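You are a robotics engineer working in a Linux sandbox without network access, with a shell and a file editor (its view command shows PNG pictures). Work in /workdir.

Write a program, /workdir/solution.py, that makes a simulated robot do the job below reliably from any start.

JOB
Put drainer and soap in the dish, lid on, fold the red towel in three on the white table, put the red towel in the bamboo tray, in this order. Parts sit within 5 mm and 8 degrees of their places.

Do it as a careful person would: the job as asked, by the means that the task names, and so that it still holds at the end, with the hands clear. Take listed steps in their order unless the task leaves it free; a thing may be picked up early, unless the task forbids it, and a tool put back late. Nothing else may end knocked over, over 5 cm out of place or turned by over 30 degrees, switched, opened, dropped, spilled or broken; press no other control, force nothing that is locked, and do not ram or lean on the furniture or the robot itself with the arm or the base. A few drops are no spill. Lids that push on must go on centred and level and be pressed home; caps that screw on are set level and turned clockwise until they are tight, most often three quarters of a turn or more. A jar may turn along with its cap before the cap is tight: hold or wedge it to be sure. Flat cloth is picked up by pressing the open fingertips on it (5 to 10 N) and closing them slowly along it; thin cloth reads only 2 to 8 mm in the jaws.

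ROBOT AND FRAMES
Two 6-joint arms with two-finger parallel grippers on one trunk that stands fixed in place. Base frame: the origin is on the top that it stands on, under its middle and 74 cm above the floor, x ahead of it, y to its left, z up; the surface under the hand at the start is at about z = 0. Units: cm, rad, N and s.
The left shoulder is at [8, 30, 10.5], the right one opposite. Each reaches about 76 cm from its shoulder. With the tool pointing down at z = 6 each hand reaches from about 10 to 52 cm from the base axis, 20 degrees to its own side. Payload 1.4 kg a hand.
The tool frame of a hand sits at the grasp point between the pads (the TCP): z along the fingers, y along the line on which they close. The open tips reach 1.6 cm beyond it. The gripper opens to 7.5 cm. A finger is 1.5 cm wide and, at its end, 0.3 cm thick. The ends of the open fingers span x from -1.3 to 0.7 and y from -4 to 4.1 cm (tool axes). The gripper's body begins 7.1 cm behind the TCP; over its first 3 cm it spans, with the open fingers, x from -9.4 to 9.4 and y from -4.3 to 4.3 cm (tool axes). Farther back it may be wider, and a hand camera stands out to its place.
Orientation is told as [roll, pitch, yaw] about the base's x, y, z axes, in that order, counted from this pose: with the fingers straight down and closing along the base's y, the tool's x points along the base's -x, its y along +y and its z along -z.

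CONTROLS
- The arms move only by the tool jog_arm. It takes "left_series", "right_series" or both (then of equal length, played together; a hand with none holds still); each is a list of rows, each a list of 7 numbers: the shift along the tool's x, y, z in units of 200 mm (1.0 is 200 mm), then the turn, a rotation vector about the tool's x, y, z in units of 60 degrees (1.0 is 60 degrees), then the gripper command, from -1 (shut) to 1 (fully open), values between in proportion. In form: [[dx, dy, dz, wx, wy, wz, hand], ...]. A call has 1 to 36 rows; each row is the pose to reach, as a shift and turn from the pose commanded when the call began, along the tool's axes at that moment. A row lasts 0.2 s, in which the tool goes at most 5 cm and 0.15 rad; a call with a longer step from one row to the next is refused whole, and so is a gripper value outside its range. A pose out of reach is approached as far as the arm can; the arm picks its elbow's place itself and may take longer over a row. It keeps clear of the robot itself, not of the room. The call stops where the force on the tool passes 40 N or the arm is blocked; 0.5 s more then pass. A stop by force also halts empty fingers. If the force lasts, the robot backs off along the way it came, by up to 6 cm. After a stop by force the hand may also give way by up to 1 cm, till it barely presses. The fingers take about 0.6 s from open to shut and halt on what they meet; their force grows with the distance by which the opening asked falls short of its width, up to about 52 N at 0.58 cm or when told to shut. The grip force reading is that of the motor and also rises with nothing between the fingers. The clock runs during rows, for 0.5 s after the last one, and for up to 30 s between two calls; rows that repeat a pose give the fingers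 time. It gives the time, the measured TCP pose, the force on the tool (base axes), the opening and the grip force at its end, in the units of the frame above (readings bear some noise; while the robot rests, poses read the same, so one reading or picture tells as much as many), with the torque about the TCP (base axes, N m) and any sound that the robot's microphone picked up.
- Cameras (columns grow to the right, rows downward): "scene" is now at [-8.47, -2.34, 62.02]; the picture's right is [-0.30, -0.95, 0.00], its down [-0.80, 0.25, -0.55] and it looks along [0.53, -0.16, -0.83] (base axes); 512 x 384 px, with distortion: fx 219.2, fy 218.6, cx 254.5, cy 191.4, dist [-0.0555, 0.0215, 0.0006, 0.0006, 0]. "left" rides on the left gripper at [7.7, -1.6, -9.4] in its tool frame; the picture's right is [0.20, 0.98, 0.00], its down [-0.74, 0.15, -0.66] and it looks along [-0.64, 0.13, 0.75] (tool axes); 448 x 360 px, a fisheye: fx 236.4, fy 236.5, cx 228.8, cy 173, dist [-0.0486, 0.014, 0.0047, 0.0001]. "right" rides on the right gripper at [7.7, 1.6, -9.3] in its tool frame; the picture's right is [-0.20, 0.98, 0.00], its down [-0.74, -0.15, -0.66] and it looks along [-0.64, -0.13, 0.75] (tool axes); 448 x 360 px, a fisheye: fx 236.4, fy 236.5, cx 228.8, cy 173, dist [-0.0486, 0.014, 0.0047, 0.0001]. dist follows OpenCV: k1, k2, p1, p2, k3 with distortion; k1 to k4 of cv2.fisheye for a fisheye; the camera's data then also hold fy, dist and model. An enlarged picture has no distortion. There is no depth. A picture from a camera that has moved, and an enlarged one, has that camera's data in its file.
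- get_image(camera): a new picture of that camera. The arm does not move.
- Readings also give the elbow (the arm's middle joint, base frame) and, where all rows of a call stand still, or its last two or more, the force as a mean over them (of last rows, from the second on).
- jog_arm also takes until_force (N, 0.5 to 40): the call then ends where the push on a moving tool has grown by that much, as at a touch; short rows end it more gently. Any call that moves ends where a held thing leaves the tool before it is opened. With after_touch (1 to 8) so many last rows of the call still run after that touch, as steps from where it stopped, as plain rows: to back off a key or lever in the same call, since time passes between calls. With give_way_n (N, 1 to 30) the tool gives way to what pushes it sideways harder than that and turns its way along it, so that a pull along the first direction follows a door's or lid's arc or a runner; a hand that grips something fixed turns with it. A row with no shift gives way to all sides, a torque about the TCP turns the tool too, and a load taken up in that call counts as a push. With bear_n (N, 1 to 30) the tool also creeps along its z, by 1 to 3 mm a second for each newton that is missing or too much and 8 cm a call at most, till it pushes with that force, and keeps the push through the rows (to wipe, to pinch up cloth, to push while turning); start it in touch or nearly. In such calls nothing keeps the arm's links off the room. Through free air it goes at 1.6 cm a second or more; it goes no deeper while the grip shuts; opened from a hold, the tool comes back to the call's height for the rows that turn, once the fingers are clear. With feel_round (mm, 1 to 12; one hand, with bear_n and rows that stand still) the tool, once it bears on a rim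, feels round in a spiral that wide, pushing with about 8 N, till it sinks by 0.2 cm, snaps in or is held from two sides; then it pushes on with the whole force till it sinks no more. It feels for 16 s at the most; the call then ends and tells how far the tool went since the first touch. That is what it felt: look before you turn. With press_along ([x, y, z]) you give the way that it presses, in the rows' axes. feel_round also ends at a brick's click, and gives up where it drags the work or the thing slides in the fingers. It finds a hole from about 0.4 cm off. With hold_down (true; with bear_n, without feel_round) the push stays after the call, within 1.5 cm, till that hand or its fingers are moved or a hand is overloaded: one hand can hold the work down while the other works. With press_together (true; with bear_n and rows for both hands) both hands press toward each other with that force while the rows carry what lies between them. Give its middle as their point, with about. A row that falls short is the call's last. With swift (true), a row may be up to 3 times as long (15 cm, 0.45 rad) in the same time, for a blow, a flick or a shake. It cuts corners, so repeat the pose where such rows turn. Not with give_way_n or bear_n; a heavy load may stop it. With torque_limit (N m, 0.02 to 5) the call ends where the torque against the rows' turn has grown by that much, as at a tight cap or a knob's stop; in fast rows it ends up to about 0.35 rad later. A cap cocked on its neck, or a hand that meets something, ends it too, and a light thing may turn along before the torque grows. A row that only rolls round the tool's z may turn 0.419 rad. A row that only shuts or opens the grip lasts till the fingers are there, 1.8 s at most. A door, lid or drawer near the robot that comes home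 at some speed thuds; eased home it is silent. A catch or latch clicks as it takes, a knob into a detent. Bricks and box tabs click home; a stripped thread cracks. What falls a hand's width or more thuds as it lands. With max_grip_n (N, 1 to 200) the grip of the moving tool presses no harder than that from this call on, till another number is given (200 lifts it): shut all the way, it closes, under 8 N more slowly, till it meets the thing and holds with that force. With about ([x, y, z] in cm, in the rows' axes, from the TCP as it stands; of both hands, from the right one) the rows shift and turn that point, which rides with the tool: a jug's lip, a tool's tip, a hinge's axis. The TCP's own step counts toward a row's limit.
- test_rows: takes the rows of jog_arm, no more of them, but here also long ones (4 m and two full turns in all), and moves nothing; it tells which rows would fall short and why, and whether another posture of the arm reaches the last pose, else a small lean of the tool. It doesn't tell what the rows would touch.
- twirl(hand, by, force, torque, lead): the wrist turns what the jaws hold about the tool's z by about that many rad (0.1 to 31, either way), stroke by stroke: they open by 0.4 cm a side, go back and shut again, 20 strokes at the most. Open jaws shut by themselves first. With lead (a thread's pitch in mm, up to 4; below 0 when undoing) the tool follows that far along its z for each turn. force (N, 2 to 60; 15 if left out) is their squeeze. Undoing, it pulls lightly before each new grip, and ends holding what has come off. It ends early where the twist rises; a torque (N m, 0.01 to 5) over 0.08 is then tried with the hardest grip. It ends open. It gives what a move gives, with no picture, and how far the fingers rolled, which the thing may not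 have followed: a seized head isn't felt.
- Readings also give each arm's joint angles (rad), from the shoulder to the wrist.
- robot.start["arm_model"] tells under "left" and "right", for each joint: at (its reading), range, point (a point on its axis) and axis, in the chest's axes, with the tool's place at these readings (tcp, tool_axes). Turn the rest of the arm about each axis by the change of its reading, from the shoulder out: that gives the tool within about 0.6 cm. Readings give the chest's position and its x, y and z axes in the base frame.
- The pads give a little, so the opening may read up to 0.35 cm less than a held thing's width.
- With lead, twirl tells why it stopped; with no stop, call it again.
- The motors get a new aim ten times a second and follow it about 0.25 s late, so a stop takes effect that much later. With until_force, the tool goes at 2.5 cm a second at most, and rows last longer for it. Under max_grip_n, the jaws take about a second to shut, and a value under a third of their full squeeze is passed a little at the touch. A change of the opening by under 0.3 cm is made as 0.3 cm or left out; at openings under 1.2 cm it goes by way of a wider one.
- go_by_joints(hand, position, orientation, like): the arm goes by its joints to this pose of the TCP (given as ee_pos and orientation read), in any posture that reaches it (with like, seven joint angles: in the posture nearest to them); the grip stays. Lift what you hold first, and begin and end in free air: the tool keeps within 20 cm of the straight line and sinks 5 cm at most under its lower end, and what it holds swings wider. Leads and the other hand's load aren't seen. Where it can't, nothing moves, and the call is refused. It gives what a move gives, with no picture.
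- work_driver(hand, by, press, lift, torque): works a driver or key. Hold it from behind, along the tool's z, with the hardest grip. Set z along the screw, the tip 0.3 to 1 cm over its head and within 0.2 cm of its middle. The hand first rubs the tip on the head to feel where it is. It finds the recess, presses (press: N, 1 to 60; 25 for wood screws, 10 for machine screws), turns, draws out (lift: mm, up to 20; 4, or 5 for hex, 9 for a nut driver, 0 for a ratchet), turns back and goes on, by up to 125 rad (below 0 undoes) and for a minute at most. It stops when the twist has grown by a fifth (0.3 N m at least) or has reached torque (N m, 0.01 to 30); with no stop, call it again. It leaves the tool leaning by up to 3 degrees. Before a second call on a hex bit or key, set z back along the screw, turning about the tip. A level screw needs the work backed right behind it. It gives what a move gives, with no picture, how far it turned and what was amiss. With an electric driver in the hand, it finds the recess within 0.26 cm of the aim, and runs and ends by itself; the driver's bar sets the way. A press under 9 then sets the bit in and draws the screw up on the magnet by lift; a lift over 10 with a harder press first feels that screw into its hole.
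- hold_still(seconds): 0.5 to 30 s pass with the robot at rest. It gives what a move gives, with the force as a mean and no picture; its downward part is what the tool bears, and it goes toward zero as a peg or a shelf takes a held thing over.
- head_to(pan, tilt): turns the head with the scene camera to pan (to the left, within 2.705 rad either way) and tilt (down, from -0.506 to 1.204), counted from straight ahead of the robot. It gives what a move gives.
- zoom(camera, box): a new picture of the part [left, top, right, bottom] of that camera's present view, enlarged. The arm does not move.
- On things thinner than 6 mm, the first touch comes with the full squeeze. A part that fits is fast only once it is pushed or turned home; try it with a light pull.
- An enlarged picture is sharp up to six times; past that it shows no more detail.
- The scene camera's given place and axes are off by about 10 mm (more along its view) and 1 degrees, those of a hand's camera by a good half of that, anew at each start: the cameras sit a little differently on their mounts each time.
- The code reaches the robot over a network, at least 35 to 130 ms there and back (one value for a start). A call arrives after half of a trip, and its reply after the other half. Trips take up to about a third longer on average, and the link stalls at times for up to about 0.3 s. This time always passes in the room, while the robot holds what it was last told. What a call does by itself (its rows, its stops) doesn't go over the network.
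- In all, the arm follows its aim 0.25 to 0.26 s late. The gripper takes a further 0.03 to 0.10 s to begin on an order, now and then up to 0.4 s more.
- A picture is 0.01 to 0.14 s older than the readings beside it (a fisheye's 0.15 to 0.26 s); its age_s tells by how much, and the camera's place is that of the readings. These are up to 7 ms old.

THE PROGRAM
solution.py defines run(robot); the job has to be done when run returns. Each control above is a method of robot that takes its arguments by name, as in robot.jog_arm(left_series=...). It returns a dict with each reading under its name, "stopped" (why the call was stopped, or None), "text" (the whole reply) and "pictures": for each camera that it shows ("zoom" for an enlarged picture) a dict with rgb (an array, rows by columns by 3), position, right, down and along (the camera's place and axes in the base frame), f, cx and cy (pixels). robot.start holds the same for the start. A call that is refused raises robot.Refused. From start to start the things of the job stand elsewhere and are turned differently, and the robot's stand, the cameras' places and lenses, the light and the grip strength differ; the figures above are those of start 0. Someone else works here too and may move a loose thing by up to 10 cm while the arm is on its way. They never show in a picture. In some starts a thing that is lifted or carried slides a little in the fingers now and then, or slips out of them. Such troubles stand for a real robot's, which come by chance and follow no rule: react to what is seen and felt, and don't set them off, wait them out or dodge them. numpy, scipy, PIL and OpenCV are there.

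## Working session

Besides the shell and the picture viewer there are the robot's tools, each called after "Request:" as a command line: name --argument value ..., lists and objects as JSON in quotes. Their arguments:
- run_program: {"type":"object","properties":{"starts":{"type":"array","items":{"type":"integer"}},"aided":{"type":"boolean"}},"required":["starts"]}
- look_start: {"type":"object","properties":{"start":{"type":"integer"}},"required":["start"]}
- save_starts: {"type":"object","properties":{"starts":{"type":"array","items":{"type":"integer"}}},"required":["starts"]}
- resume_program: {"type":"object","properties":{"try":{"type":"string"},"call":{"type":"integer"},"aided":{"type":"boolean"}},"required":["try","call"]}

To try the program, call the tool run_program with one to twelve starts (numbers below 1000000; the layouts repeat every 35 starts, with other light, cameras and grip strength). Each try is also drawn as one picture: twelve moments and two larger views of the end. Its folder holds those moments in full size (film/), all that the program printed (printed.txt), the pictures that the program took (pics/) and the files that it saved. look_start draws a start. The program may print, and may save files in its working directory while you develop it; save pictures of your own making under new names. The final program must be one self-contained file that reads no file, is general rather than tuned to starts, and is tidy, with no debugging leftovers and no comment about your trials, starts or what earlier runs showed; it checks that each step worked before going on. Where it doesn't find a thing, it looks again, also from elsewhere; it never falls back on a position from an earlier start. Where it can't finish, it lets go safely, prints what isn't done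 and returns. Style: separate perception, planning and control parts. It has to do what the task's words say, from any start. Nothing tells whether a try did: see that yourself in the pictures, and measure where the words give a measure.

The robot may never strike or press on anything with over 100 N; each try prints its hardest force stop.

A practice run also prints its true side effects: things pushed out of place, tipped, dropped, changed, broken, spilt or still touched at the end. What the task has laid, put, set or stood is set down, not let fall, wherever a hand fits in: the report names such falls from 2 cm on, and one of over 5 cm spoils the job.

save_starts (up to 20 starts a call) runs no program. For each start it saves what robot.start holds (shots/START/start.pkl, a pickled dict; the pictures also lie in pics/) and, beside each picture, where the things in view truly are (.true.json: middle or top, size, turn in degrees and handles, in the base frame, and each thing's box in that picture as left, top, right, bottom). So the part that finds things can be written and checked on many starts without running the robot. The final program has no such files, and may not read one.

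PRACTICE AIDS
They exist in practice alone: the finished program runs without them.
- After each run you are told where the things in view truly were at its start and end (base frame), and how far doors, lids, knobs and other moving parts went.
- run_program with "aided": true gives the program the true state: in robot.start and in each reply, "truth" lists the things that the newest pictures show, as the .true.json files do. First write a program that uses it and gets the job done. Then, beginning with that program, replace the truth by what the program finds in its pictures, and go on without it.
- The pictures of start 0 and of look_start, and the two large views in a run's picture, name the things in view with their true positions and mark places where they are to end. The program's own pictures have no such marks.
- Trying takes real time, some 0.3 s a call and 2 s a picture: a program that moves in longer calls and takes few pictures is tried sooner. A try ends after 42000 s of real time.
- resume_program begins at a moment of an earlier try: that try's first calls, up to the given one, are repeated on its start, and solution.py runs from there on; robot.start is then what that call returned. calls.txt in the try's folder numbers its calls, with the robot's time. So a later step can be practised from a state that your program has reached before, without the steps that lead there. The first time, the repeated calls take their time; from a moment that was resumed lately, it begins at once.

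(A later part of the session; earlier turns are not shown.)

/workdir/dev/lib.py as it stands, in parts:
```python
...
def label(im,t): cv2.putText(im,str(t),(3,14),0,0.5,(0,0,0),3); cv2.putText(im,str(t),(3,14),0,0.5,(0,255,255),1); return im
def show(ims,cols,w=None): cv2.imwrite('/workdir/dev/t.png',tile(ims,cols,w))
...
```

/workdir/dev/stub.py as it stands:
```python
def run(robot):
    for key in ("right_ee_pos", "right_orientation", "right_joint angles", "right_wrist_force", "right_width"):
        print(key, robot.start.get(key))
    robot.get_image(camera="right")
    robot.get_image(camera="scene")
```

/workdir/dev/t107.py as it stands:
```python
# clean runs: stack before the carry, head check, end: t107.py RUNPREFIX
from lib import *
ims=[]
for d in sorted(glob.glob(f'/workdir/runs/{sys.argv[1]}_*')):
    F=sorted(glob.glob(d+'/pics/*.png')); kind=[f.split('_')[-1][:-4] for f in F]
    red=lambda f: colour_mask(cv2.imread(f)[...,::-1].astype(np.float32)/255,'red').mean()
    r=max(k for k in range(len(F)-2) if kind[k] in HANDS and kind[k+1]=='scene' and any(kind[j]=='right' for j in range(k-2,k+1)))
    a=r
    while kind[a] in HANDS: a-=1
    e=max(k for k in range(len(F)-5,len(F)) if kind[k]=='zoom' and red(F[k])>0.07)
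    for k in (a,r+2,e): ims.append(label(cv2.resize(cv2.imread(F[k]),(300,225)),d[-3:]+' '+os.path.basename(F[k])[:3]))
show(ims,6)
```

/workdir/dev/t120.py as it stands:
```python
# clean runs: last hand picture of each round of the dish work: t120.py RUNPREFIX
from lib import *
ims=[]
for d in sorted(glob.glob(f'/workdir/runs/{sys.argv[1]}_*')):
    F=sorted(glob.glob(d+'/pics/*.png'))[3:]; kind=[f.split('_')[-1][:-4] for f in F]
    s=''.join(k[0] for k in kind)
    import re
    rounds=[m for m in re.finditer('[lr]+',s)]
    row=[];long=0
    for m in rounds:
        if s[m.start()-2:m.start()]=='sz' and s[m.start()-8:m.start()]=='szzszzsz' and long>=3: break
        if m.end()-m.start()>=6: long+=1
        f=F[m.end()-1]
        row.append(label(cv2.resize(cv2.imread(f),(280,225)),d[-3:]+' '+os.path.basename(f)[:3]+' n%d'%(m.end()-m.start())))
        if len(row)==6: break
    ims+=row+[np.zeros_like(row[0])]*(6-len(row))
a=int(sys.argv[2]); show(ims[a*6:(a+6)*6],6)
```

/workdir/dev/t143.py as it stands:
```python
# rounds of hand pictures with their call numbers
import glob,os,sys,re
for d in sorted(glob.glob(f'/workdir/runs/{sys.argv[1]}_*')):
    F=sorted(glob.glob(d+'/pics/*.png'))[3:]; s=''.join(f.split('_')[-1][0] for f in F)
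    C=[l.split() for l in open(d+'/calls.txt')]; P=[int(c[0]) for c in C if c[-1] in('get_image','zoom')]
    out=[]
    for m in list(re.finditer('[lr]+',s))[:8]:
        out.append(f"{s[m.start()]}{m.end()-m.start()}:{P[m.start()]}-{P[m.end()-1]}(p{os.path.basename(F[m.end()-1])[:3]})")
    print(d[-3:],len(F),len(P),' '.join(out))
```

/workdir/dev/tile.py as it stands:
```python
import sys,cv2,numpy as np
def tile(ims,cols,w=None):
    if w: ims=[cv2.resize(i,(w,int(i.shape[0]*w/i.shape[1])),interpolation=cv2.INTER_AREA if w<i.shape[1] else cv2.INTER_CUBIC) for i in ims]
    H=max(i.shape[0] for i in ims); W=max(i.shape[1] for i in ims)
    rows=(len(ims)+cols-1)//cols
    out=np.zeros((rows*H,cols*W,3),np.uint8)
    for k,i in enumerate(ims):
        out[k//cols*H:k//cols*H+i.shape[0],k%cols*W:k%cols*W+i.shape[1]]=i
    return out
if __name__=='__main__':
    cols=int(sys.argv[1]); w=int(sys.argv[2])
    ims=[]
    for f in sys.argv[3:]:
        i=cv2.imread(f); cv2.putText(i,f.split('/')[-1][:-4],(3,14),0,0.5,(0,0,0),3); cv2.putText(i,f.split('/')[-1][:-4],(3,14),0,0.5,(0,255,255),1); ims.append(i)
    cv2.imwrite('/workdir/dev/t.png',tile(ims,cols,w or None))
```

Request:
run_program --starts '[697,698,699,700,701,702,703,712,718,721,725,728]'

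```text
start 697: the program ran to its end; ended at 285 s after 218 calls; force stops 0; side effects: none; picture: runs/136_start697/film.png
truly, at the start (base frame, cm): teal soap dish middle [35.9, -27.7, 0.7], turned 5.0 degrees; slatted soap drainer middle [54.3, -23.5, 0.7], turned -164.0 degrees; purple soap bar middle [35.5, -14.2, 1.0], turned 21.0 degrees; teal china lid middle [21.1, -15.3, 3.2], turned 82.0 degrees; red towel middle [36.9, 5.1, 2.0], its own corners [[48.7, 13.6, 0.8], [32.7, 10.6, 0.3], [26.0, 6.1, 3.2], [45.4, -5.1, 0.3]], 28% lying open; white table top [28.6, 7.4, 0.0], turned 85.0 degrees; bamboo tray inside top [37.4, 39.3, 0.6], turned 86.0 degrees; bamboo tray middle [37.4, 39.3, 1.4], turned 86.0 degrees
truly, at the end (base frame, cm): teal soap dish middle [35.9, -28.2, 0.7], turned 6.0 degrees; teal china lid middle [35.8, -28.3, 3.7], turned 5.0 degrees; red towel middle [38.1, 39.2, 1.9], its own corners [[53.3, 44.5, 2.7], [24.9, 48.6, 0.9], [24.7, 31.2, 0.9], [50.7, 29.5, 0.9]], 33% lying open; white table top [28.6, 7.4, 0.0], turned 85.0 degrees; bamboo tray inside top [38.3, 39.5, 0.6], turned 84.0 degrees; bamboo tray middle [38.3, 39.5, 1.4], turned 84.0 degrees
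The job is done.

start 698: the program ran to its end; ended at 378 s after 287 calls; force stops 0; side effects: none; picture: runs/136_start698/film.png
truly, at the start (base frame, cm): teal soap dish middle [55.4, -7.5, 0.7], turned -146.0 degrees; slatted soap drainer middle [49.3, 6.4, 0.7], turned -156.0 degrees; purple soap bar middle [34.1, -0.1, 1.0], turned 1.0 degrees; teal china lid middle [21.4, -14.1, 3.2], turned 85.0 degrees; red towel middle [32.0, 22.3, 2.0], its own corners [[42.1, 32.2, 0.3], [27.3, 27.1, 0.3], [22.2, 22.8, 3.0], [41.5, 12.7, 0.3]], 26% lying open; white table top [27.1, 20.7, 0.0], turned 101.0 degrees; bamboo tray inside top [21.7, 58.9, 0.6], turned 95.0 degrees; succulent middle [11.2, -44.6, 5.3], turned 101.0 degrees; bamboo tray middle [21.7, 58.9, 1.4], turned 95.0 degrees
truly, at the end (base frame, cm): teal soap dish middle [55.3, -7.3, 0.7], turned -146.0 degrees; teal china lid middle [55.3, -7.1, 3.7], turned 34.0 degrees; red towel middle [21.3, 57.7, 1.6], its own corners [[35.1, 66.6, 0.9], [6.1, 63.5, 2.0], [8.5, 47.3, 0.9], [36.2, 51.6, 0.9]], 34% lying open; white table top [27.1, 20.7, 0.0], turned 101.0 degrees; bamboo tray inside top [21.9, 59.0, 0.6], turned 93.0 degrees
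The job is done.

start 699: the program ran to its end; ended at 296 s after 248 calls; force stops 0; side effects: none; picture: runs/136_start699/film.png
truly, at the start (base frame, cm): teal soap dish middle [35.0, -34.4, 0.7], turned -171.0 degrees; slatted soap drainer middle [48.6, -37.9, 0.7], turned 149.0 degrees; purple soap bar middle [53.7, -4.4, 1.0], turned -70.0 degrees; teal china lid middle [32.9, -19.9, 3.2], turned 169.0 degrees; red towel middle [34.2, 2.3, 2.0], its own corners [[48.4, 7.0, 1.0], [31.9, 9.5, 0.3], [14.0, 2.5, 0.3], [39.5, -10.2, 0.5]], 33% lying open; white table top [27.7, 4.6, 0.0], turned 77.0 degrees; bamboo tray inside top [42.2, 43.5, 0.6], turned 71.0 degrees; bamboo tray middle [42.2, 43.5, 1.4], turned 71.0 degrees
truly, at the end (base frame, cm): teal soap dish middle [35.1, -35.1, 0.7], turned -172.0 degrees; teal china lid middle [35.2, -35.3, 3.7], turned -172.0 degrees; red towel middle [42.8, 42.5, 1.5], its own corners [[58.8, 43.6, 2.4], [31.5, 53.8, 1.3], [27.6, 37.0, 0.9], [55.6, 31.2, 0.9]], 35% lying open; white table top [27.7, 4.6, 0.0], turned 77.0 degrees; bamboo tray inside top [42.3, 43.4, 0.6], turned 71.0 degrees
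The job is done.

start 700: the program ran to its end; ended at 291 s after 220 calls; force stops 0; side effects: none; picture: runs/136_start700/film.png
truly, at the start (base frame, cm): teal soap dish middle [36.2, -34.8, 0.7], turned 57.0 degrees; slatted soap drainer middle [46.4, -19.6, 0.7], turned 160.0 degrees; purple soap bar middle [35.4, -11.2, 1.0], turned -110.0 degrees; teal china lid middle [18.6, -16.9, 3.2], turned -149.0 degrees; red towel middle [43.0, 4.0, 1.8], its own corners [[56.0, 10.4, 0.3], [40.1, 10.7, 0.3], [22.4, 2.6, 0.5], [48.8, -9.4, 0.3]], 33% lying open; white table top [31.8, 7.7, 0.0], turned 76.0 degrees; bamboo tray inside top [47.2, 46.7, 0.6], turned 97.0 degrees; bamboo tray middle [47.2, 46.7, 1.4], turned 97.0 degrees
truly, at the end (base frame, cm): teal soap dish middle [35.6, -34.4, 0.7], turned 57.0 degrees; teal china lid middle [35.5, -34.4, 3.7], turned -123.0 degrees; red towel middle [46.1, 45.0, 1.4], its own corners [[60.4, 54.1, 0.9], [30.6, 51.8, 0.9], [32.5, 35.9, 0.9], [61.1, 38.2, 0.9]], 36% lying open; white table top [31.8, 7.7, 0.0], turned 76.0 degrees; bamboo tray inside top [46.1, 46.6, 0.6], turned 95.0 degrees
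The job is done.

start 701: the program ran to its end; ended at 303 s after 225 calls; force stops 0; side effects: none; picture: runs/136_start701/film.png
truly, at the start (base frame, cm): teal soap dish middle [29.5, -15.7, 0.7], turned 160.0 degrees; slatted soap drainer middle [28.7, 4.7, 0.7], turned 119.0 degrees; purple soap bar middle [47.3, -7.7, 1.0], turned 30.0 degrees; teal china lid middle [14.7, 13.3, 3.2], turned -87.0 degrees; red towel middle [52.7, 8.2, 2.0], its own corners [[66.3, 2.8, 0.7], [55.3, 14.6, 0.3], [37.9, 21.7, 1.7], [48.6, -3.7, 0.3]], 29% lying open; white table top [45.7, 22.0, 0.0], turned 32.0 degrees; bamboo tray inside top [78.5, 42.1, 0.6], turned 44.0 degrees; bamboo tray middle [78.5, 42.1, 1.4], turned 44.0 degrees
truly, at the end (base frame, cm): teal soap dish middle [29.6, -15.2, 0.7], turned 160.0 degrees; teal china lid middle [29.8, -15.3, 3.7], turned -20.0 degrees; red towel middle [79.2, 42.9, 1.5], its own corners [[93.9, 37.4, 2.1], [72.9, 57.7, 2.1], [63.5, 46.7, 0.9], [85.4, 28.0, 0.9]], 36% lying open; white table top [45.7, 22.0, 0.0], turned 32.0 degrees; bamboo tray inside top [78.6, 43.4, 0.6], turned 46.0 degrees
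The job is done.

start 702: the program ran to its end; ended at 313 s after 226 calls; force stops 0; side effects: none; picture: runs/136_start702/film.png
truly, at the start (base frame, cm): teal soap dish middle [20.4, -21.2, 0.7], turned -87.0 degrees; slatted soap drainer middle [21.9, 5.6, 0.7], turned 129.0 degrees; purple soap bar middle [42.7, -1.4, 1.0], turned -75.0 degrees; teal china lid middle [10.0, -7.6, 3.2], turned -128.0 degrees; red towel middle [35.0, 20.1, 2.0], its own corners [[46.5, 28.5, 2.3], [32.3, 26.8, 0.3], [16.9, 23.0, 4.4], [39.8, 7.5, 0.3]], 29% lying open; white table top [27.0, 24.4, 0.0], turned 56.0 degrees; bamboo tray inside top [55.7, 54.8, 0.6], turned 52.0 degrees; bamboo tray middle [55.7, 54.8, 1.4], turned 52.0 degrees
truly, at the end (base frame, cm): teal soap dish middle [19.9, -21.2, 0.7], turned -87.0 degrees; teal china lid middle [19.8, -21.4, 3.7], turned -87.0 degrees; red towel middle [54.9, 54.3, 1.5], its own corners [[71.4, 51.5, 1.9], [47.7, 69.1, 0.9], [38.5, 56.5, 0.9], [61.9, 40.1, 0.9]], 33% lying open; white table top [27.0, 24.4, 0.0], turned 56.0 degrees; bamboo tray inside top [56.2, 55.4, 0.6], turned 54.0 degrees
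The job is done.

start 703: the program ran to its end; ended at 309 s after 239 calls; force stops 0; side effects: none; picture: runs/136_start703/film.png
truly, at the start (base frame, cm): teal soap dish middle [30.4, -19.6, 0.7], turned 174.0 degrees; slatted soap drainer middle [43.7, -16.0, 0.7], turned 56.0 degrees; purple soap bar middle [50.6, -0.8, 1.0], turned -154.0 degrees; teal china lid middle [48.5, -35.7, 3.2], turned 175.0 degrees; red towel middle [35.9, 7.8, 2.0], its own corners [[48.0, 16.0, 0.9], [32.0, 13.4, 0.3], [16.5, 4.5, 2.7], [43.4, -2.6, 0.3]], 29% lying open; white table top [24.8, 5.7, 0.0], turned 89.0 degrees; bamboo tray inside top [37.3, 33.7, 0.6], turned 97.0 degrees; bamboo tray middle [37.3, 33.7, 1.4], turned 97.0 degrees
truly, at the end (base frame, cm): teal soap dish middle [30.5, -18.8, 0.7], turned 173.0 degrees; teal china lid middle [30.7, -18.7, 3.7], turned 173.0 degrees; red towel middle [36.4, 32.0, 1.4], its own corners [[50.6, 42.2, 1.2], [20.9, 39.1, 1.0], [23.6, 21.9, 0.9], [52.2, 26.8, 0.9]], 37% lying open; white table top [24.8, 5.7, 0.0], turned 89.0 degrees; bamboo tray inside top [36.2, 34.0, 0.6], turned 95.0 degrees; bamboo tray middle [36.2, 34.0, 1.4], turned 95.0 degrees
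The job is done.

start 712: the program ran to its end; ended at 299 s after 231 calls; force stops 0; side effects: none; picture: runs/136_start712/film.png
truly, at the start (base frame, cm): teal soap dish middle [31.3, -19.4, 0.7], turned 164.0 degrees; slatted soap drainer middle [41.5, -44.3, 0.7], turned -56.0 degrees; purple soap bar middle [49.3, -25.2, 1.0], turned 137.0 degrees; teal china lid middle [27.2, -34.6, 3.2], turned 0.0 degrees; red towel middle [31.6, 5.6, 2.0], its own corners [[43.5, 12.9, 0.3], [28.8, 12.0, 0.4], [11.4, 3.5, 0.8], [36.9, -6.1, 0.3]], 30% lying open; white table top [25.0, 4.0, 0.0], turned 78.0 degrees; bamboo tray inside top [41.5, 42.9, 0.6], turned 66.0 degrees; bamboo tray middle [41.5, 42.9, 1.4], turned 66.0 degrees
truly, at the end (base frame, cm): teal soap dish middle [31.5, -18.9, 0.7], turned 165.0 degrees; teal china lid middle [31.6, -19.0, 3.7], turned -15.0 degrees; red towel middle [42.2, 42.6, 1.4], its own corners [[59.5, 43.2, 1.4], [32.8, 56.1, 1.0], [25.6, 41.4, 0.9], [52.4, 30.0, 0.9]], 36% lying open; white table top [25.0, 4.0, 0.0], turned 78.0 degrees; bamboo tray inside top [41.4, 43.4, 0.6], turned 64.0 degrees
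The job is done.

start 718: the program ran to its end; ended at 881 s after 475 calls; force stops 0; side effects: none; picture: runs/136_start718/film.png
truly, at the start (base frame, cm): teal soap dish middle [18.1, 5.5, 0.7], turned -46.0 degrees; slatted soap drainer middle [27.9, -25.8, 0.7], turned -3.0 degrees; purple soap bar middle [34.7, -7.1, 1.0], turned 20.0 degrees; teal china lid middle [15.6, -14.8, 3.2], turned 23.0 degrees; red towel middle [42.0, 17.7, 1.9], its own corners [[54.4, 25.1, 0.5], [39.0, 24.3, 0.3], [31.1, 19.7, 2.8], [49.9, 6.6, 0.3]], 29% lying open; white table top [29.5, 22.6, 0.0], turned 56.0 degrees; bamboo tray inside top [54.7, 51.1, 0.6], turned 65.0 degrees; bamboo tray middle [54.7, 51.1, 1.4], turned 65.0 degrees
truly, at the end (base frame, cm): teal soap dish middle [18.0, 5.5, 0.7], turned -46.0 degrees; teal china lid middle [18.0, 5.2, 3.7], turned -46.0 degrees; red towel middle [54.2, 48.3, 1.4], its own corners [[44.8, 62.7, 1.0], [70.9, 48.9, 1.1], [62.8, 34.7, 1.0], [37.6, 47.8, 1.1]], 36% lying open; white table top [29.5, 22.6, 0.0], turned 56.0 degrees; bamboo tray inside top [54.2, 50.2, 0.6], turned 63.0 degrees
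The job is done.

start 721: the program ran to its end; ended at 320 s after 234 calls; force stops 0; side effects: none; picture: runs/136_start721/film.png
truly, at the start (base frame, cm): teal soap dish middle [19.3, -46.3, 0.7], turned 12.0 degrees; slatted soap drainer middle [49.5, -34.2, 0.7], turned 48.0 degrees; purple soap bar middle [45.0, -21.5, 1.0], turned 3.0 degrees; teal china lid middle [25.6, -28.6, 3.2], turned 146.0 degrees; red towel middle [37.4, -4.5, 2.0], its own corners [[43.8, 8.5, 0.8], [31.1, -1.1, 0.3], [27.8, -8.1, 3.0], [49.1, -10.4, 0.3]], 27% lying open; white table top [26.8, -3.4, 0.0], turned 90.0 degrees; bamboo tray inside top [39.8, 30.3, 0.6], turned 105.0 degrees; bamboo tray middle [39.8, 30.3, 1.4], turned 105.0 degrees
truly, at the end (base frame, cm): teal soap dish middle [19.4, -46.3, 0.7], turned 12.0 degrees; teal china lid middle [19.5, -46.4, 3.7], turned -168.0 degrees; red towel middle [39.4, 32.1, 1.6], its own corners [[28.2, 20.3, 1.7], [55.8, 30.0, 1.4], [49.2, 44.8, 2.6], [23.3, 34.1, 0.9]], 34% lying open; white table top [26.8, -3.4, 0.0], turned 90.0 degrees; bamboo tray inside top [39.4, 30.3, 0.6], turned 105.0 degrees; bamboo tray middle [39.4, 30.3, 1.4], turned 105.0 degrees
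The job is done.

start 725: the program ran to its end; ended at 399 s after 285 calls; force stops 0; side effects: none; picture: runs/136_start725/film.png
truly, at the start (base frame, cm): teal soap dish middle [40.1, -33.0, 0.7], turned -32.0 degrees; slatted soap drainer middle [50.9, -3.3, 0.7], turned -68.0 degrees; purple soap bar middle [40.4, -15.5, 1.0], turned -3.0 degrees; teal china lid middle [23.5, -23.4, 3.2], turned -118.0 degrees; red towel middle [36.5, 8.3, 1.9], its own corners [[47.4, 16.9, 0.3], [32.1, 13.7, 0.3], [26.8, 10.2, 3.6], [44.5, -2.5, 0.3]], 28% lying open; white table top [26.9, 9.5, 0.0], turned 84.0 degrees; bamboo tray inside top [39.4, 36.4, 0.6], turned 84.0 degrees; bamboo tray middle [39.4, 36.4, 1.4], turned 84.0 degrees
truly, at the end (base frame, cm): teal soap dish middle [40.4, -32.6, 0.7], turned -31.0 degrees; teal china lid middle [40.7, -32.5, 3.7], turned 149.0 degrees; red towel middle [41.2, 36.6, 1.5], its own corners [[56.7, 41.8, 2.4], [27.7, 45.4, 3.1], [27.5, 27.4, 0.9], [56.2, 28.7, 0.9]], 35% lying open; white table top [26.9, 9.5, 0.0], turned 84.0 degrees; bamboo tray inside top [40.3, 36.8, 0.6], turned 87.0 degrees
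The job is done.

start 728: the program ran to its end; ended at 305 s after 238 calls; force stops 0; side effects: none; picture: runs/136_start728/film.png
truly, at the start (base frame, cm): teal soap dish middle [23.2, -22.3, 0.7], turned 86.0 degrees; slatted soap drainer middle [33.8, -9.9, 0.7], turned 153.0 degrees; purple soap bar middle [15.5, 3.0, 1.0], turned -143.0 degrees; teal china lid middle [12.3, -8.9, 3.2], turned 68.0 degrees; red towel middle [38.9, 11.1, 2.0], its own corners [[53.1, 12.9, 1.2], [38.3, 18.2, 0.3], [30.9, 18.2, 3.1], [39.3, -2.3, 0.3]], 27% lying open; white table top [26.3, 22.7, 0.0], turned 58.0 degrees; bamboo tray inside top [47.0, 55.8, 0.6], turned 71.0 degrees; bamboo tray middle [47.0, 55.8, 1.4], turned 71.0 degrees
truly, at the end (base frame, cm): teal soap dish middle [23.1, -22.5, 0.7], turned 84.0 degrees; teal china lid middle [23.2, -22.7, 3.7], turned 84.0 degrees; red towel middle [48.5, 53.6, 1.9], its own corners [[64.3, 53.2, 1.9], [38.3, 65.8, 1.6], [33.8, 51.3, 0.9], [57.4, 40.9, 0.9]], 31% lying open; white table top [26.3, 22.7, 0.0], turned 58.0 degrees; bamboo tray inside top [47.6, 54.9, 0.6], turned 70.0 degrees
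The job is done.
```

```bash
cd /workdir/dev; python3 t143.py 136; python3 t120.py 136 0; cp t.png ta.png; python3 t120.py 136 6; cp t.png tb.png; python3 t107.py 136; cp t.png tc.png
```

```text
697 107 107 r9:14-33(p036) r7:45-60(p067) r10:71-93(p104) l2:108-109(p122) l2:128-129(p148) l1:152-152(p174) l2:172-173(p196) l1:199-199(p224)
698 140 140 r8:14-31(p034) r14:43-72(p081) r10:83-105(p119) r3:113-119(p134) r12:134-160(p180) l2:175-176(p198) l2:195-196(p222) l1:219-219(p247)
699 122 122 r7:22-37(p041) r8:50-68(p076) r4:79-87(p096) r10:102-124(p138) l2:139-140(p155) l2:159-160(p180) l1:183-183(p206) l2:203-204(p228)
700 108 108 r7:14-29(p032) r10:41-62(p068) r10:73-95(p106) l2:110-111(p124) l2:130-131(p149) l1:154-154(p175) l2:173-174(p196) l1:199-199(p223)
701 112 112 r8:14-31(p035) r8:43-60(p067) r8:71-89(p100) l2:105-106(p119) l2:127-128(p147) l1:152-152(p174) l2:174-175(p198) l1:203-203(p228)
702 110 110 r9:15-34(p038) r9:46-65(p073) r10:76-98(p111) l2:113-114(p130) l2:133-134(p155) l1:157-157(p181) l2:178-179(p204) l1:205-205(p232)
703 113 113 r8:15-32(p035) r9:44-64(p071) r8:75-93(p104) l1:106-106(p118) l2:127-128(p144) l2:148-149(p170) l1:172-172(p196) l2:193-194(p219)
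712 110 110 r7:15-30(p032) r7:42-57(p063) r8:68-86(p095) l1:99-99(p109) l2:118-119(p133) l2:139-140(p160) l1:163-163(p186) l2:184-185(p209)
718 206 206 r7:14-29(p032) r2:41-43(p046) l8:56-73(p080) r8:84-102(p113) l2:117-118(p131) l1:136-136(p155) l1:153-153(p175) l2:171-172(p196)
721 112 112 r7:15-30(p033) r9:42-61(p068) r8:72-90(p102) l1:103-103(p115) l2:124-125(p141) l2:144-145(p166) l1:168-168(p192) l2:187-188(p213)
725 139 139 l3:15-21(p023) r7:37-52(p058) r7:64-79(p088) r8:90-108(p121) l2:124-125(p139) l2:145-146(p165) l2:166-167(p189) l2:187-188(p213)
728 116 116 r13:14-41(p045) r12:53-78(p087) r10:89-111(p124) l2:126-127(p142) l2:146-147(p168) l1:170-170(p194) l2:191-192(p217) l1:217-217(p244)
```

View /workdir/dev/tc.png

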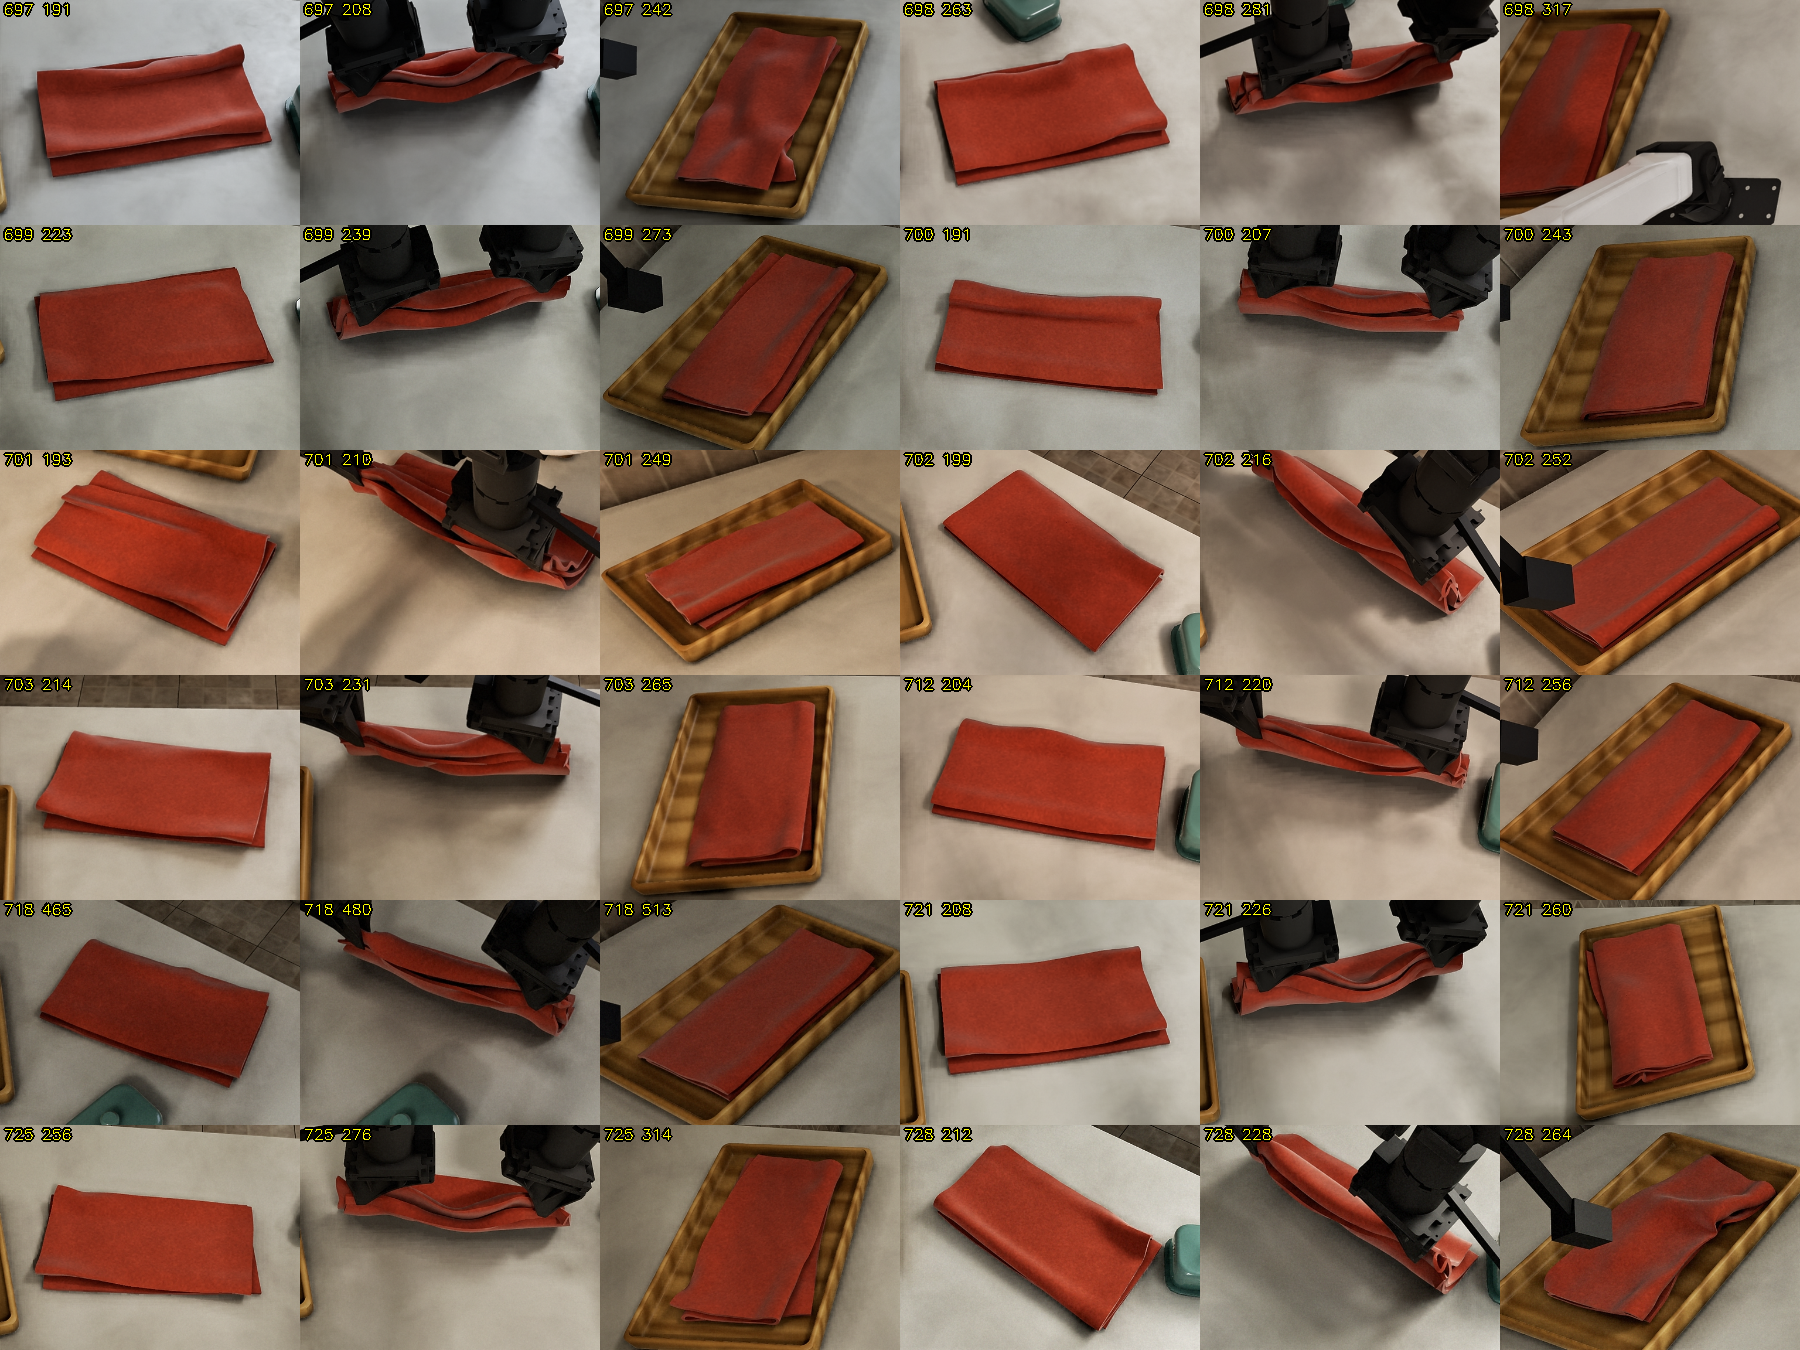

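View /workdir/dev/ta.png

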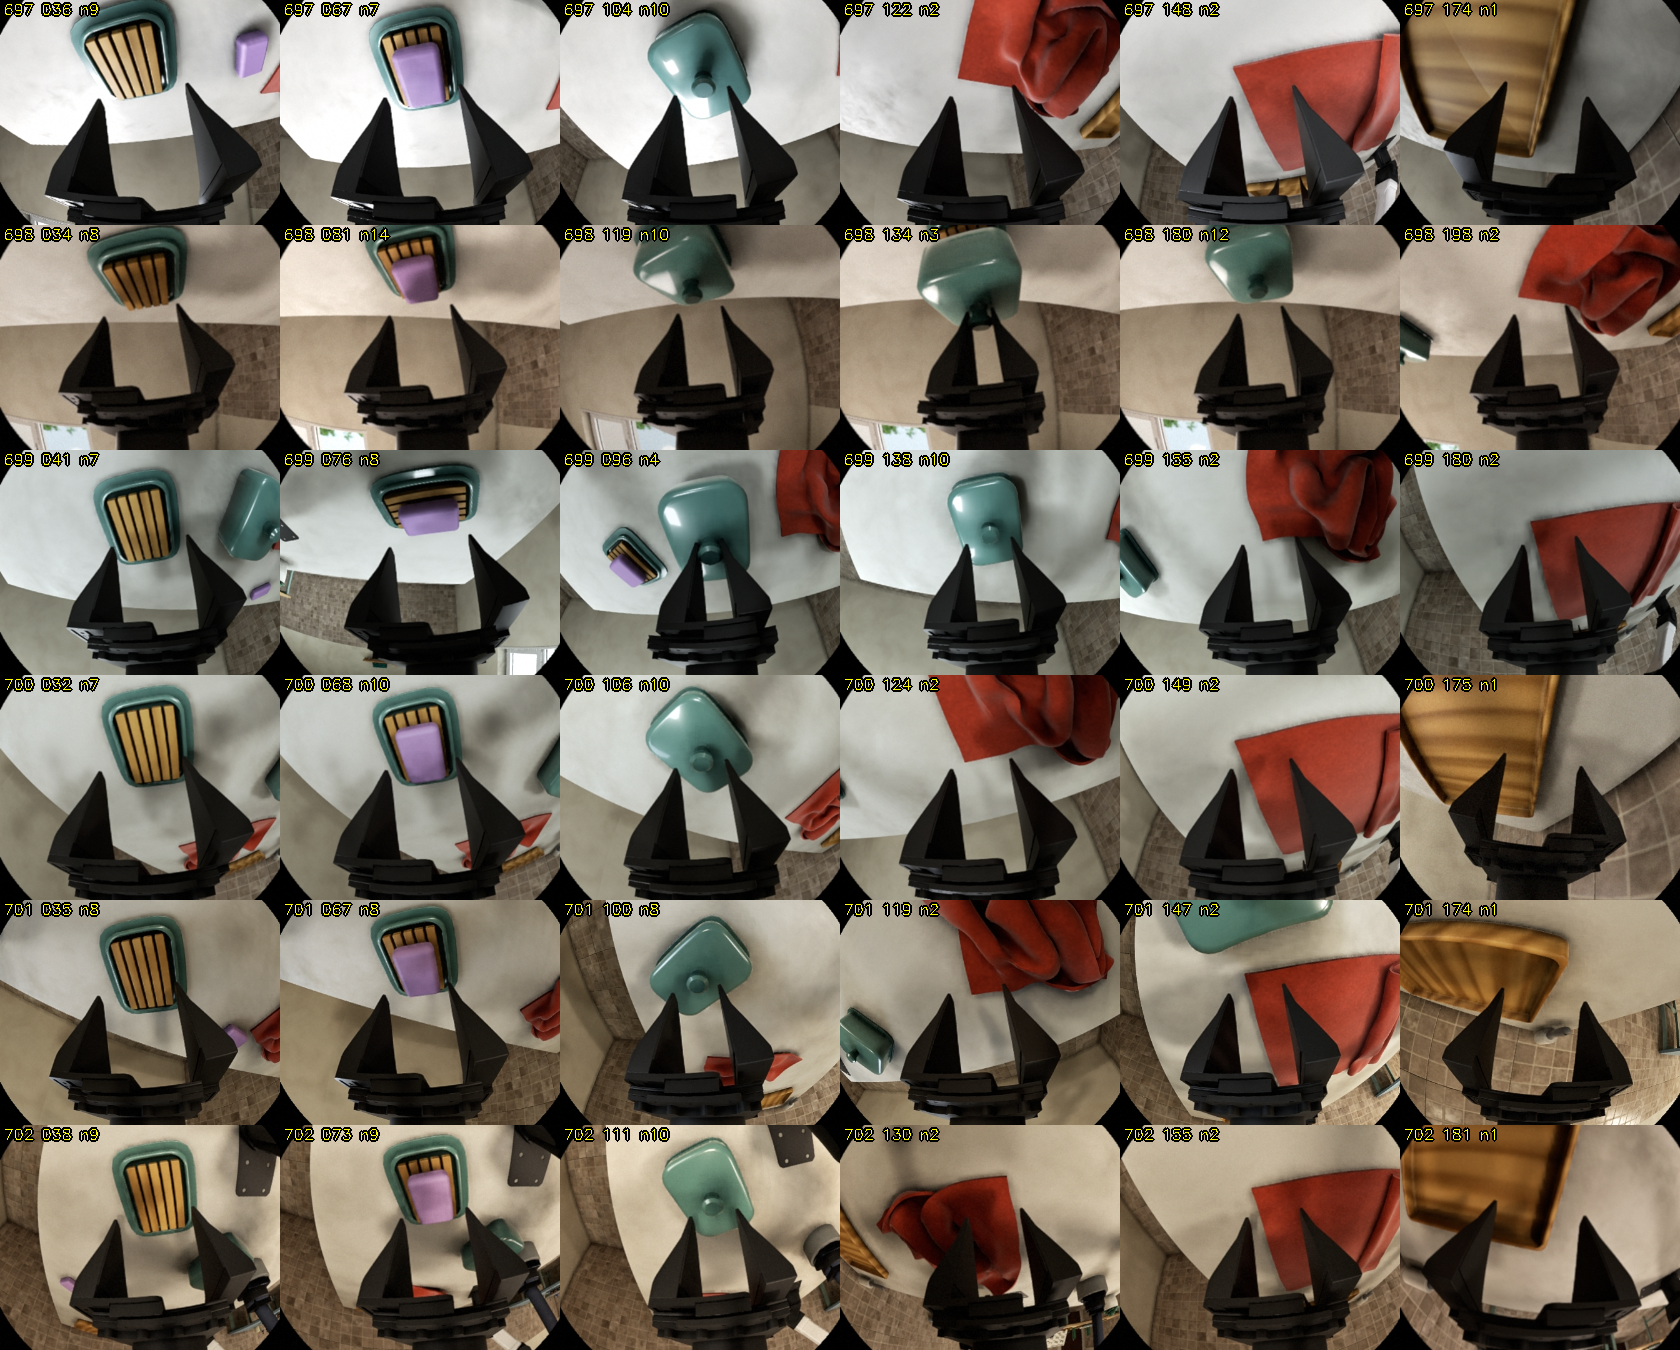

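View /workdir/dev/tb.png

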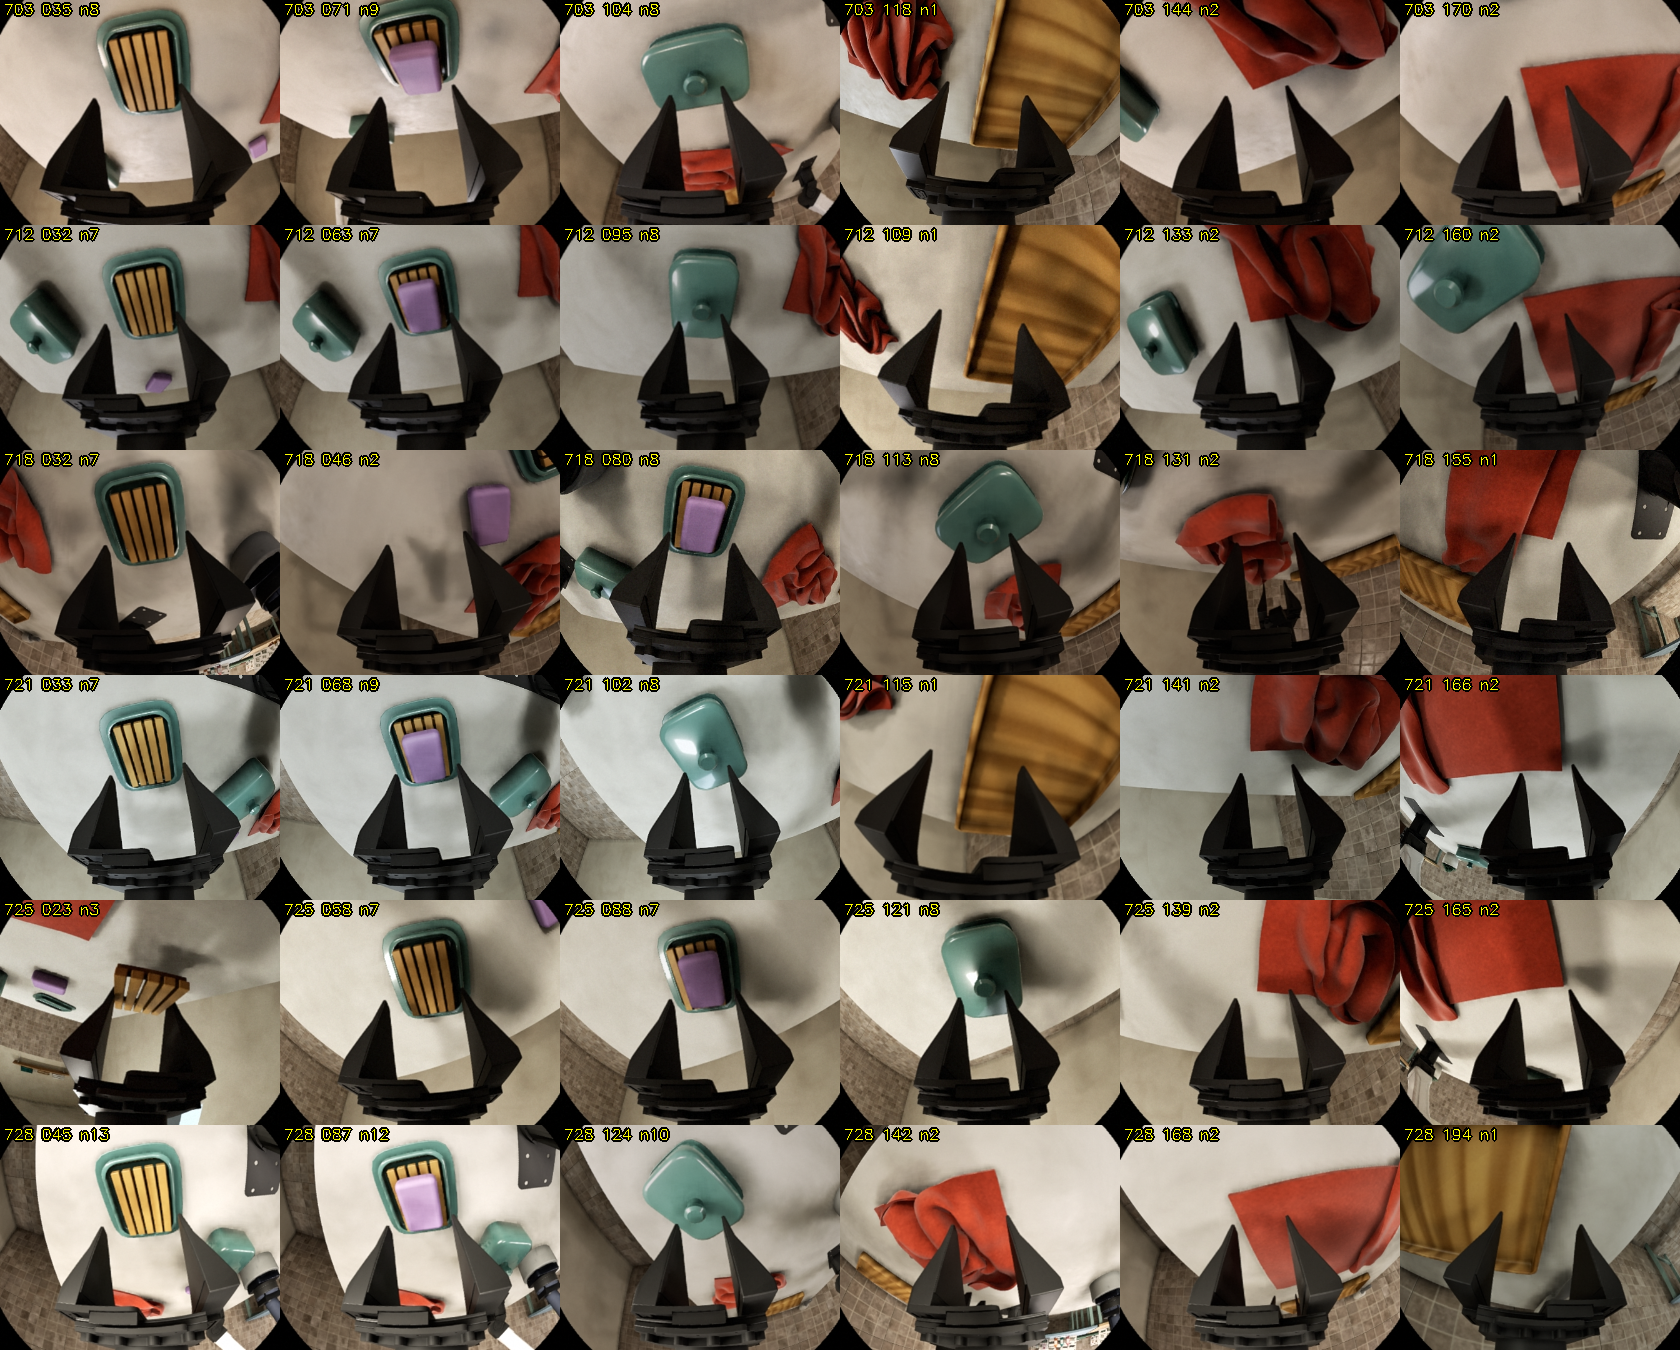

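```bash
cd /workdir/dev; cat > t145.py <<'E'
from lib import *
import re
ims=[]
for n,a,b in ((699,76,115),(725,121,260),(718,32,470)):
    F=[f for f in sorted(glob.glob(f'/workdir/runs/136_start{n}/pics/*.png')) if a<=int(os.path.basename(f)[:3])<=b]
    s=''.join(f.split('_')[-1][0] for f in F)
    for m in re.finditer('z[lr]',s):
        f=F[m.start()]; ims.append(label(cv2.resize(cv2.imread(f),(256,192)),f'{n} '+os.path.basename(f)[:3]))
show(ims,7)
E
python3 t145.py; sed -n 77,104p ../runs/136_start699/calls.txt | tr '\n' ';'; cp stub.py ../solution.py
```

```text
77 65.9 s jog_arm;78 67.1 s jog_arm;79 67.1 s get_image;80 68.8 s jog_arm;81 68.8 s get_image;82 69.9 s jog_arm;83 69.9 s get_image;84 70.9 s jog_arm;85 72.7 s jog_arm;86 73.7 s jog_arm;87 73.7 s get_image;88 75.2 s jog_arm;89 76.2 s jog_arm;90 77.2 s jog_arm;91 80.0 s jog_arm;92 80.1 s get_image;93 80.2 s zoom;94 80.4 s zoom;95 80.6 s zoom;96 80.8 s get_image;97 80.9 s zoom;98 81.0 s zoom;99 81.2 s zoom;100 84.5 s jog_arm;101 85.4 s jog_arm;102 85.5 s get_image;103 87.1 s jog_arm;104 87.2 s get_image;
```

Request:
resume_program --try "136_start698" --call 131

```text
start 698: the program ran to its end; ended at 131 s after 2 calls; force stops 0; side effects: none; picture: runs/137_start698/film.png
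truly, at the start (base frame, cm): teal soap dish middle [55.4, -7.5, 0.7], turned -146.0 degrees; slatted soap drainer middle [49.3, 6.4, 0.7], turned -156.0 degrees; purple soap bar middle [34.1, -0.1, 1.0], turned 1.0 degrees; teal china lid middle [21.4, -14.1, 3.2], turned 85.0 degrees; red towel middle [32.0, 22.3, 2.0], its own corners [[42.1, 32.2, 0.3], [27.3, 27.1, 0.3], [22.2, 22.8, 3.0], [41.5, 12.7, 0.3]], 26% lying open; white table top [27.1, 20.7, 0.0], turned 101.0 degrees; bamboo tray inside top [21.7, 58.9, 0.6], turned 95.0 degrees; succulent middle [11.2, -44.6, 5.3], turned 101.0 degrees; bamboo tray middle [21.7, 58.9, 1.4], turned 95.0 degrees
truly, at the end (base frame, cm): teal soap dish middle [55.2, -7.3, 0.7], turned -146.0 degrees; slatted soap drainer middle [55.6, -7.5, 1.3], turned -146.0 degrees; purple soap bar middle [55.5, -7.1, 2.9], turned 34.0 degrees; teal china lid middle [45.8, 4.3, 3.2], turned 39.0 degrees; red towel middle [32.0, 22.3, 2.0], its own corners [[42.1, 32.2, 0.3], [27.3, 27.1, 0.3], [22.2, 22.8, 3.0], [41.5, 12.7, 0.3]], 26% lying open; white table top [27.1, 20.7, 0.0], turned 101.0 degrees; bamboo tray inside top [21.7, 58.9, 0.6], turned 95.0 degrees
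right_ee_pos [28.56, -30.15, 44.1]
right_orientation [0.014, -1.361, -0.019]
right_joint angles [-0.012, -0.621, 0.0, 1.419, 0.983, 1.564, 0.002]
right_wrist_force [0.5, 1.6, 2.8]
right_width 7.5
```

Request:
resume_program --try "136_start703" --call 72

```text
start 703: the program ran to its end; ended at 55 s after 2 calls; force stops 0; side effects: none; picture: runs/138_start703/film.png
truly, at the start (base frame, cm): teal soap dish middle [30.4, -19.6, 0.7], turned 174.0 degrees; slatted soap drainer middle [43.7, -16.0, 0.7], turned 56.0 degrees; purple soap bar middle [50.6, -0.8, 1.0], turned -154.0 degrees; teal china lid middle [48.5, -35.7, 3.2], turned 175.0 degrees; red towel middle [35.9, 7.8, 2.0], its own corners [[48.0, 16.0, 0.9], [32.0, 13.4, 0.3], [16.5, 4.5, 2.7], [43.4, -2.6, 0.3]], 29% lying open; white table top [24.8, 5.7, 0.0], turned 89.0 degrees; bamboo tray inside top [37.3, 33.7, 0.6], turned 97.0 degrees; bamboo tray middle [37.3, 33.7, 1.4], turned 97.0 degrees
truly, at the end (base frame, cm): teal soap dish middle [30.5, -18.8, 0.7], turned 173.0 degrees; slatted soap drainer middle [30.5, -18.9, 1.3], turned -7.0 degrees; purple soap bar middle [30.8, -18.5, 2.9], turned 174.0 degrees; teal china lid middle [48.5, -35.7, 3.2], turned 175.0 degrees; red towel middle [35.9, 7.8, 2.0], its own corners [[48.0, 16.0, 0.9], [32.0, 13.4, 0.3], [16.5, 4.5, 2.7], [43.4, -2.6, 0.3]], 29% lying open; white table top [24.8, 5.7, 0.0], turned 89.0 degrees; bamboo tray inside top [37.3, 33.7, 0.6], turned 97.0 degrees
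right_ee_pos [28.78, -29.8, 43.33]
right_orientation [0.03, -1.337, -0.031]
right_joint angles [0.026, -0.62, 0.0, 1.435, 0.988, 1.599, 0.014]
right_wrist_force [0.0, 0.4, -2.6]
right_width 7.5
```

Request:
resume_program --try "136_start725" --call 87

```text
start 725: the program ran to its end; ended at 75 s after 2 calls; force stops 0; side effects: none; picture: runs/139_start725/film.png
truly, at the start (base frame, cm): teal soap dish middle [40.1, -33.0, 0.7], turned -32.0 degrees; slatted soap drainer middle [50.9, -3.3, 0.7], turned -68.0 degrees; purple soap bar middle [40.4, -15.5, 1.0], turned -3.0 degrees; teal china lid middle [23.5, -23.4, 3.2], turned -118.0 degrees; red towel middle [36.5, 8.3, 1.9], its own corners [[47.4, 16.9, 0.3], [32.1, 13.7, 0.3], [26.8, 10.2, 3.6], [44.5, -2.5, 0.3]], 28% lying open; white table top [26.9, 9.5, 0.0], turned 84.0 degrees; bamboo tray inside top [39.4, 36.4, 0.6], turned 84.0 degrees; bamboo tray middle [39.4, 36.4, 1.4], turned 84.0 degrees
truly, at the end (base frame, cm): teal soap dish middle [40.4, -32.6, 0.7], turned -31.0 degrees; slatted soap drainer middle [40.4, -33.0, 1.3], turned 151.0 degrees; purple soap bar middle [40.5, -32.3, 2.9], turned -30.0 degrees; teal china lid middle [23.5, -23.4, 3.2], turned -118.0 degrees; red towel middle [36.5, 8.3, 1.9], its own corners [[47.4, 16.9, 0.3], [32.1, 13.7, 0.3], [26.8, 10.2, 3.6], [44.5, -2.5, 0.3]], 28% lying open; white table top [26.9, 9.5, 0.0], turned 84.0 degrees; bamboo tray inside top [39.4, 36.4, 0.6], turned 84.0 degrees
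right_ee_pos [28.45, -29.76, 43.21]
right_orientation [0.059, -1.332, -0.056]
right_joint angles [0.01, -0.625, 0.0, 1.435, 1.0, 1.574, 0.016]
right_wrist_force [0.3, -1.7, 3.1]
right_width 7.45
```

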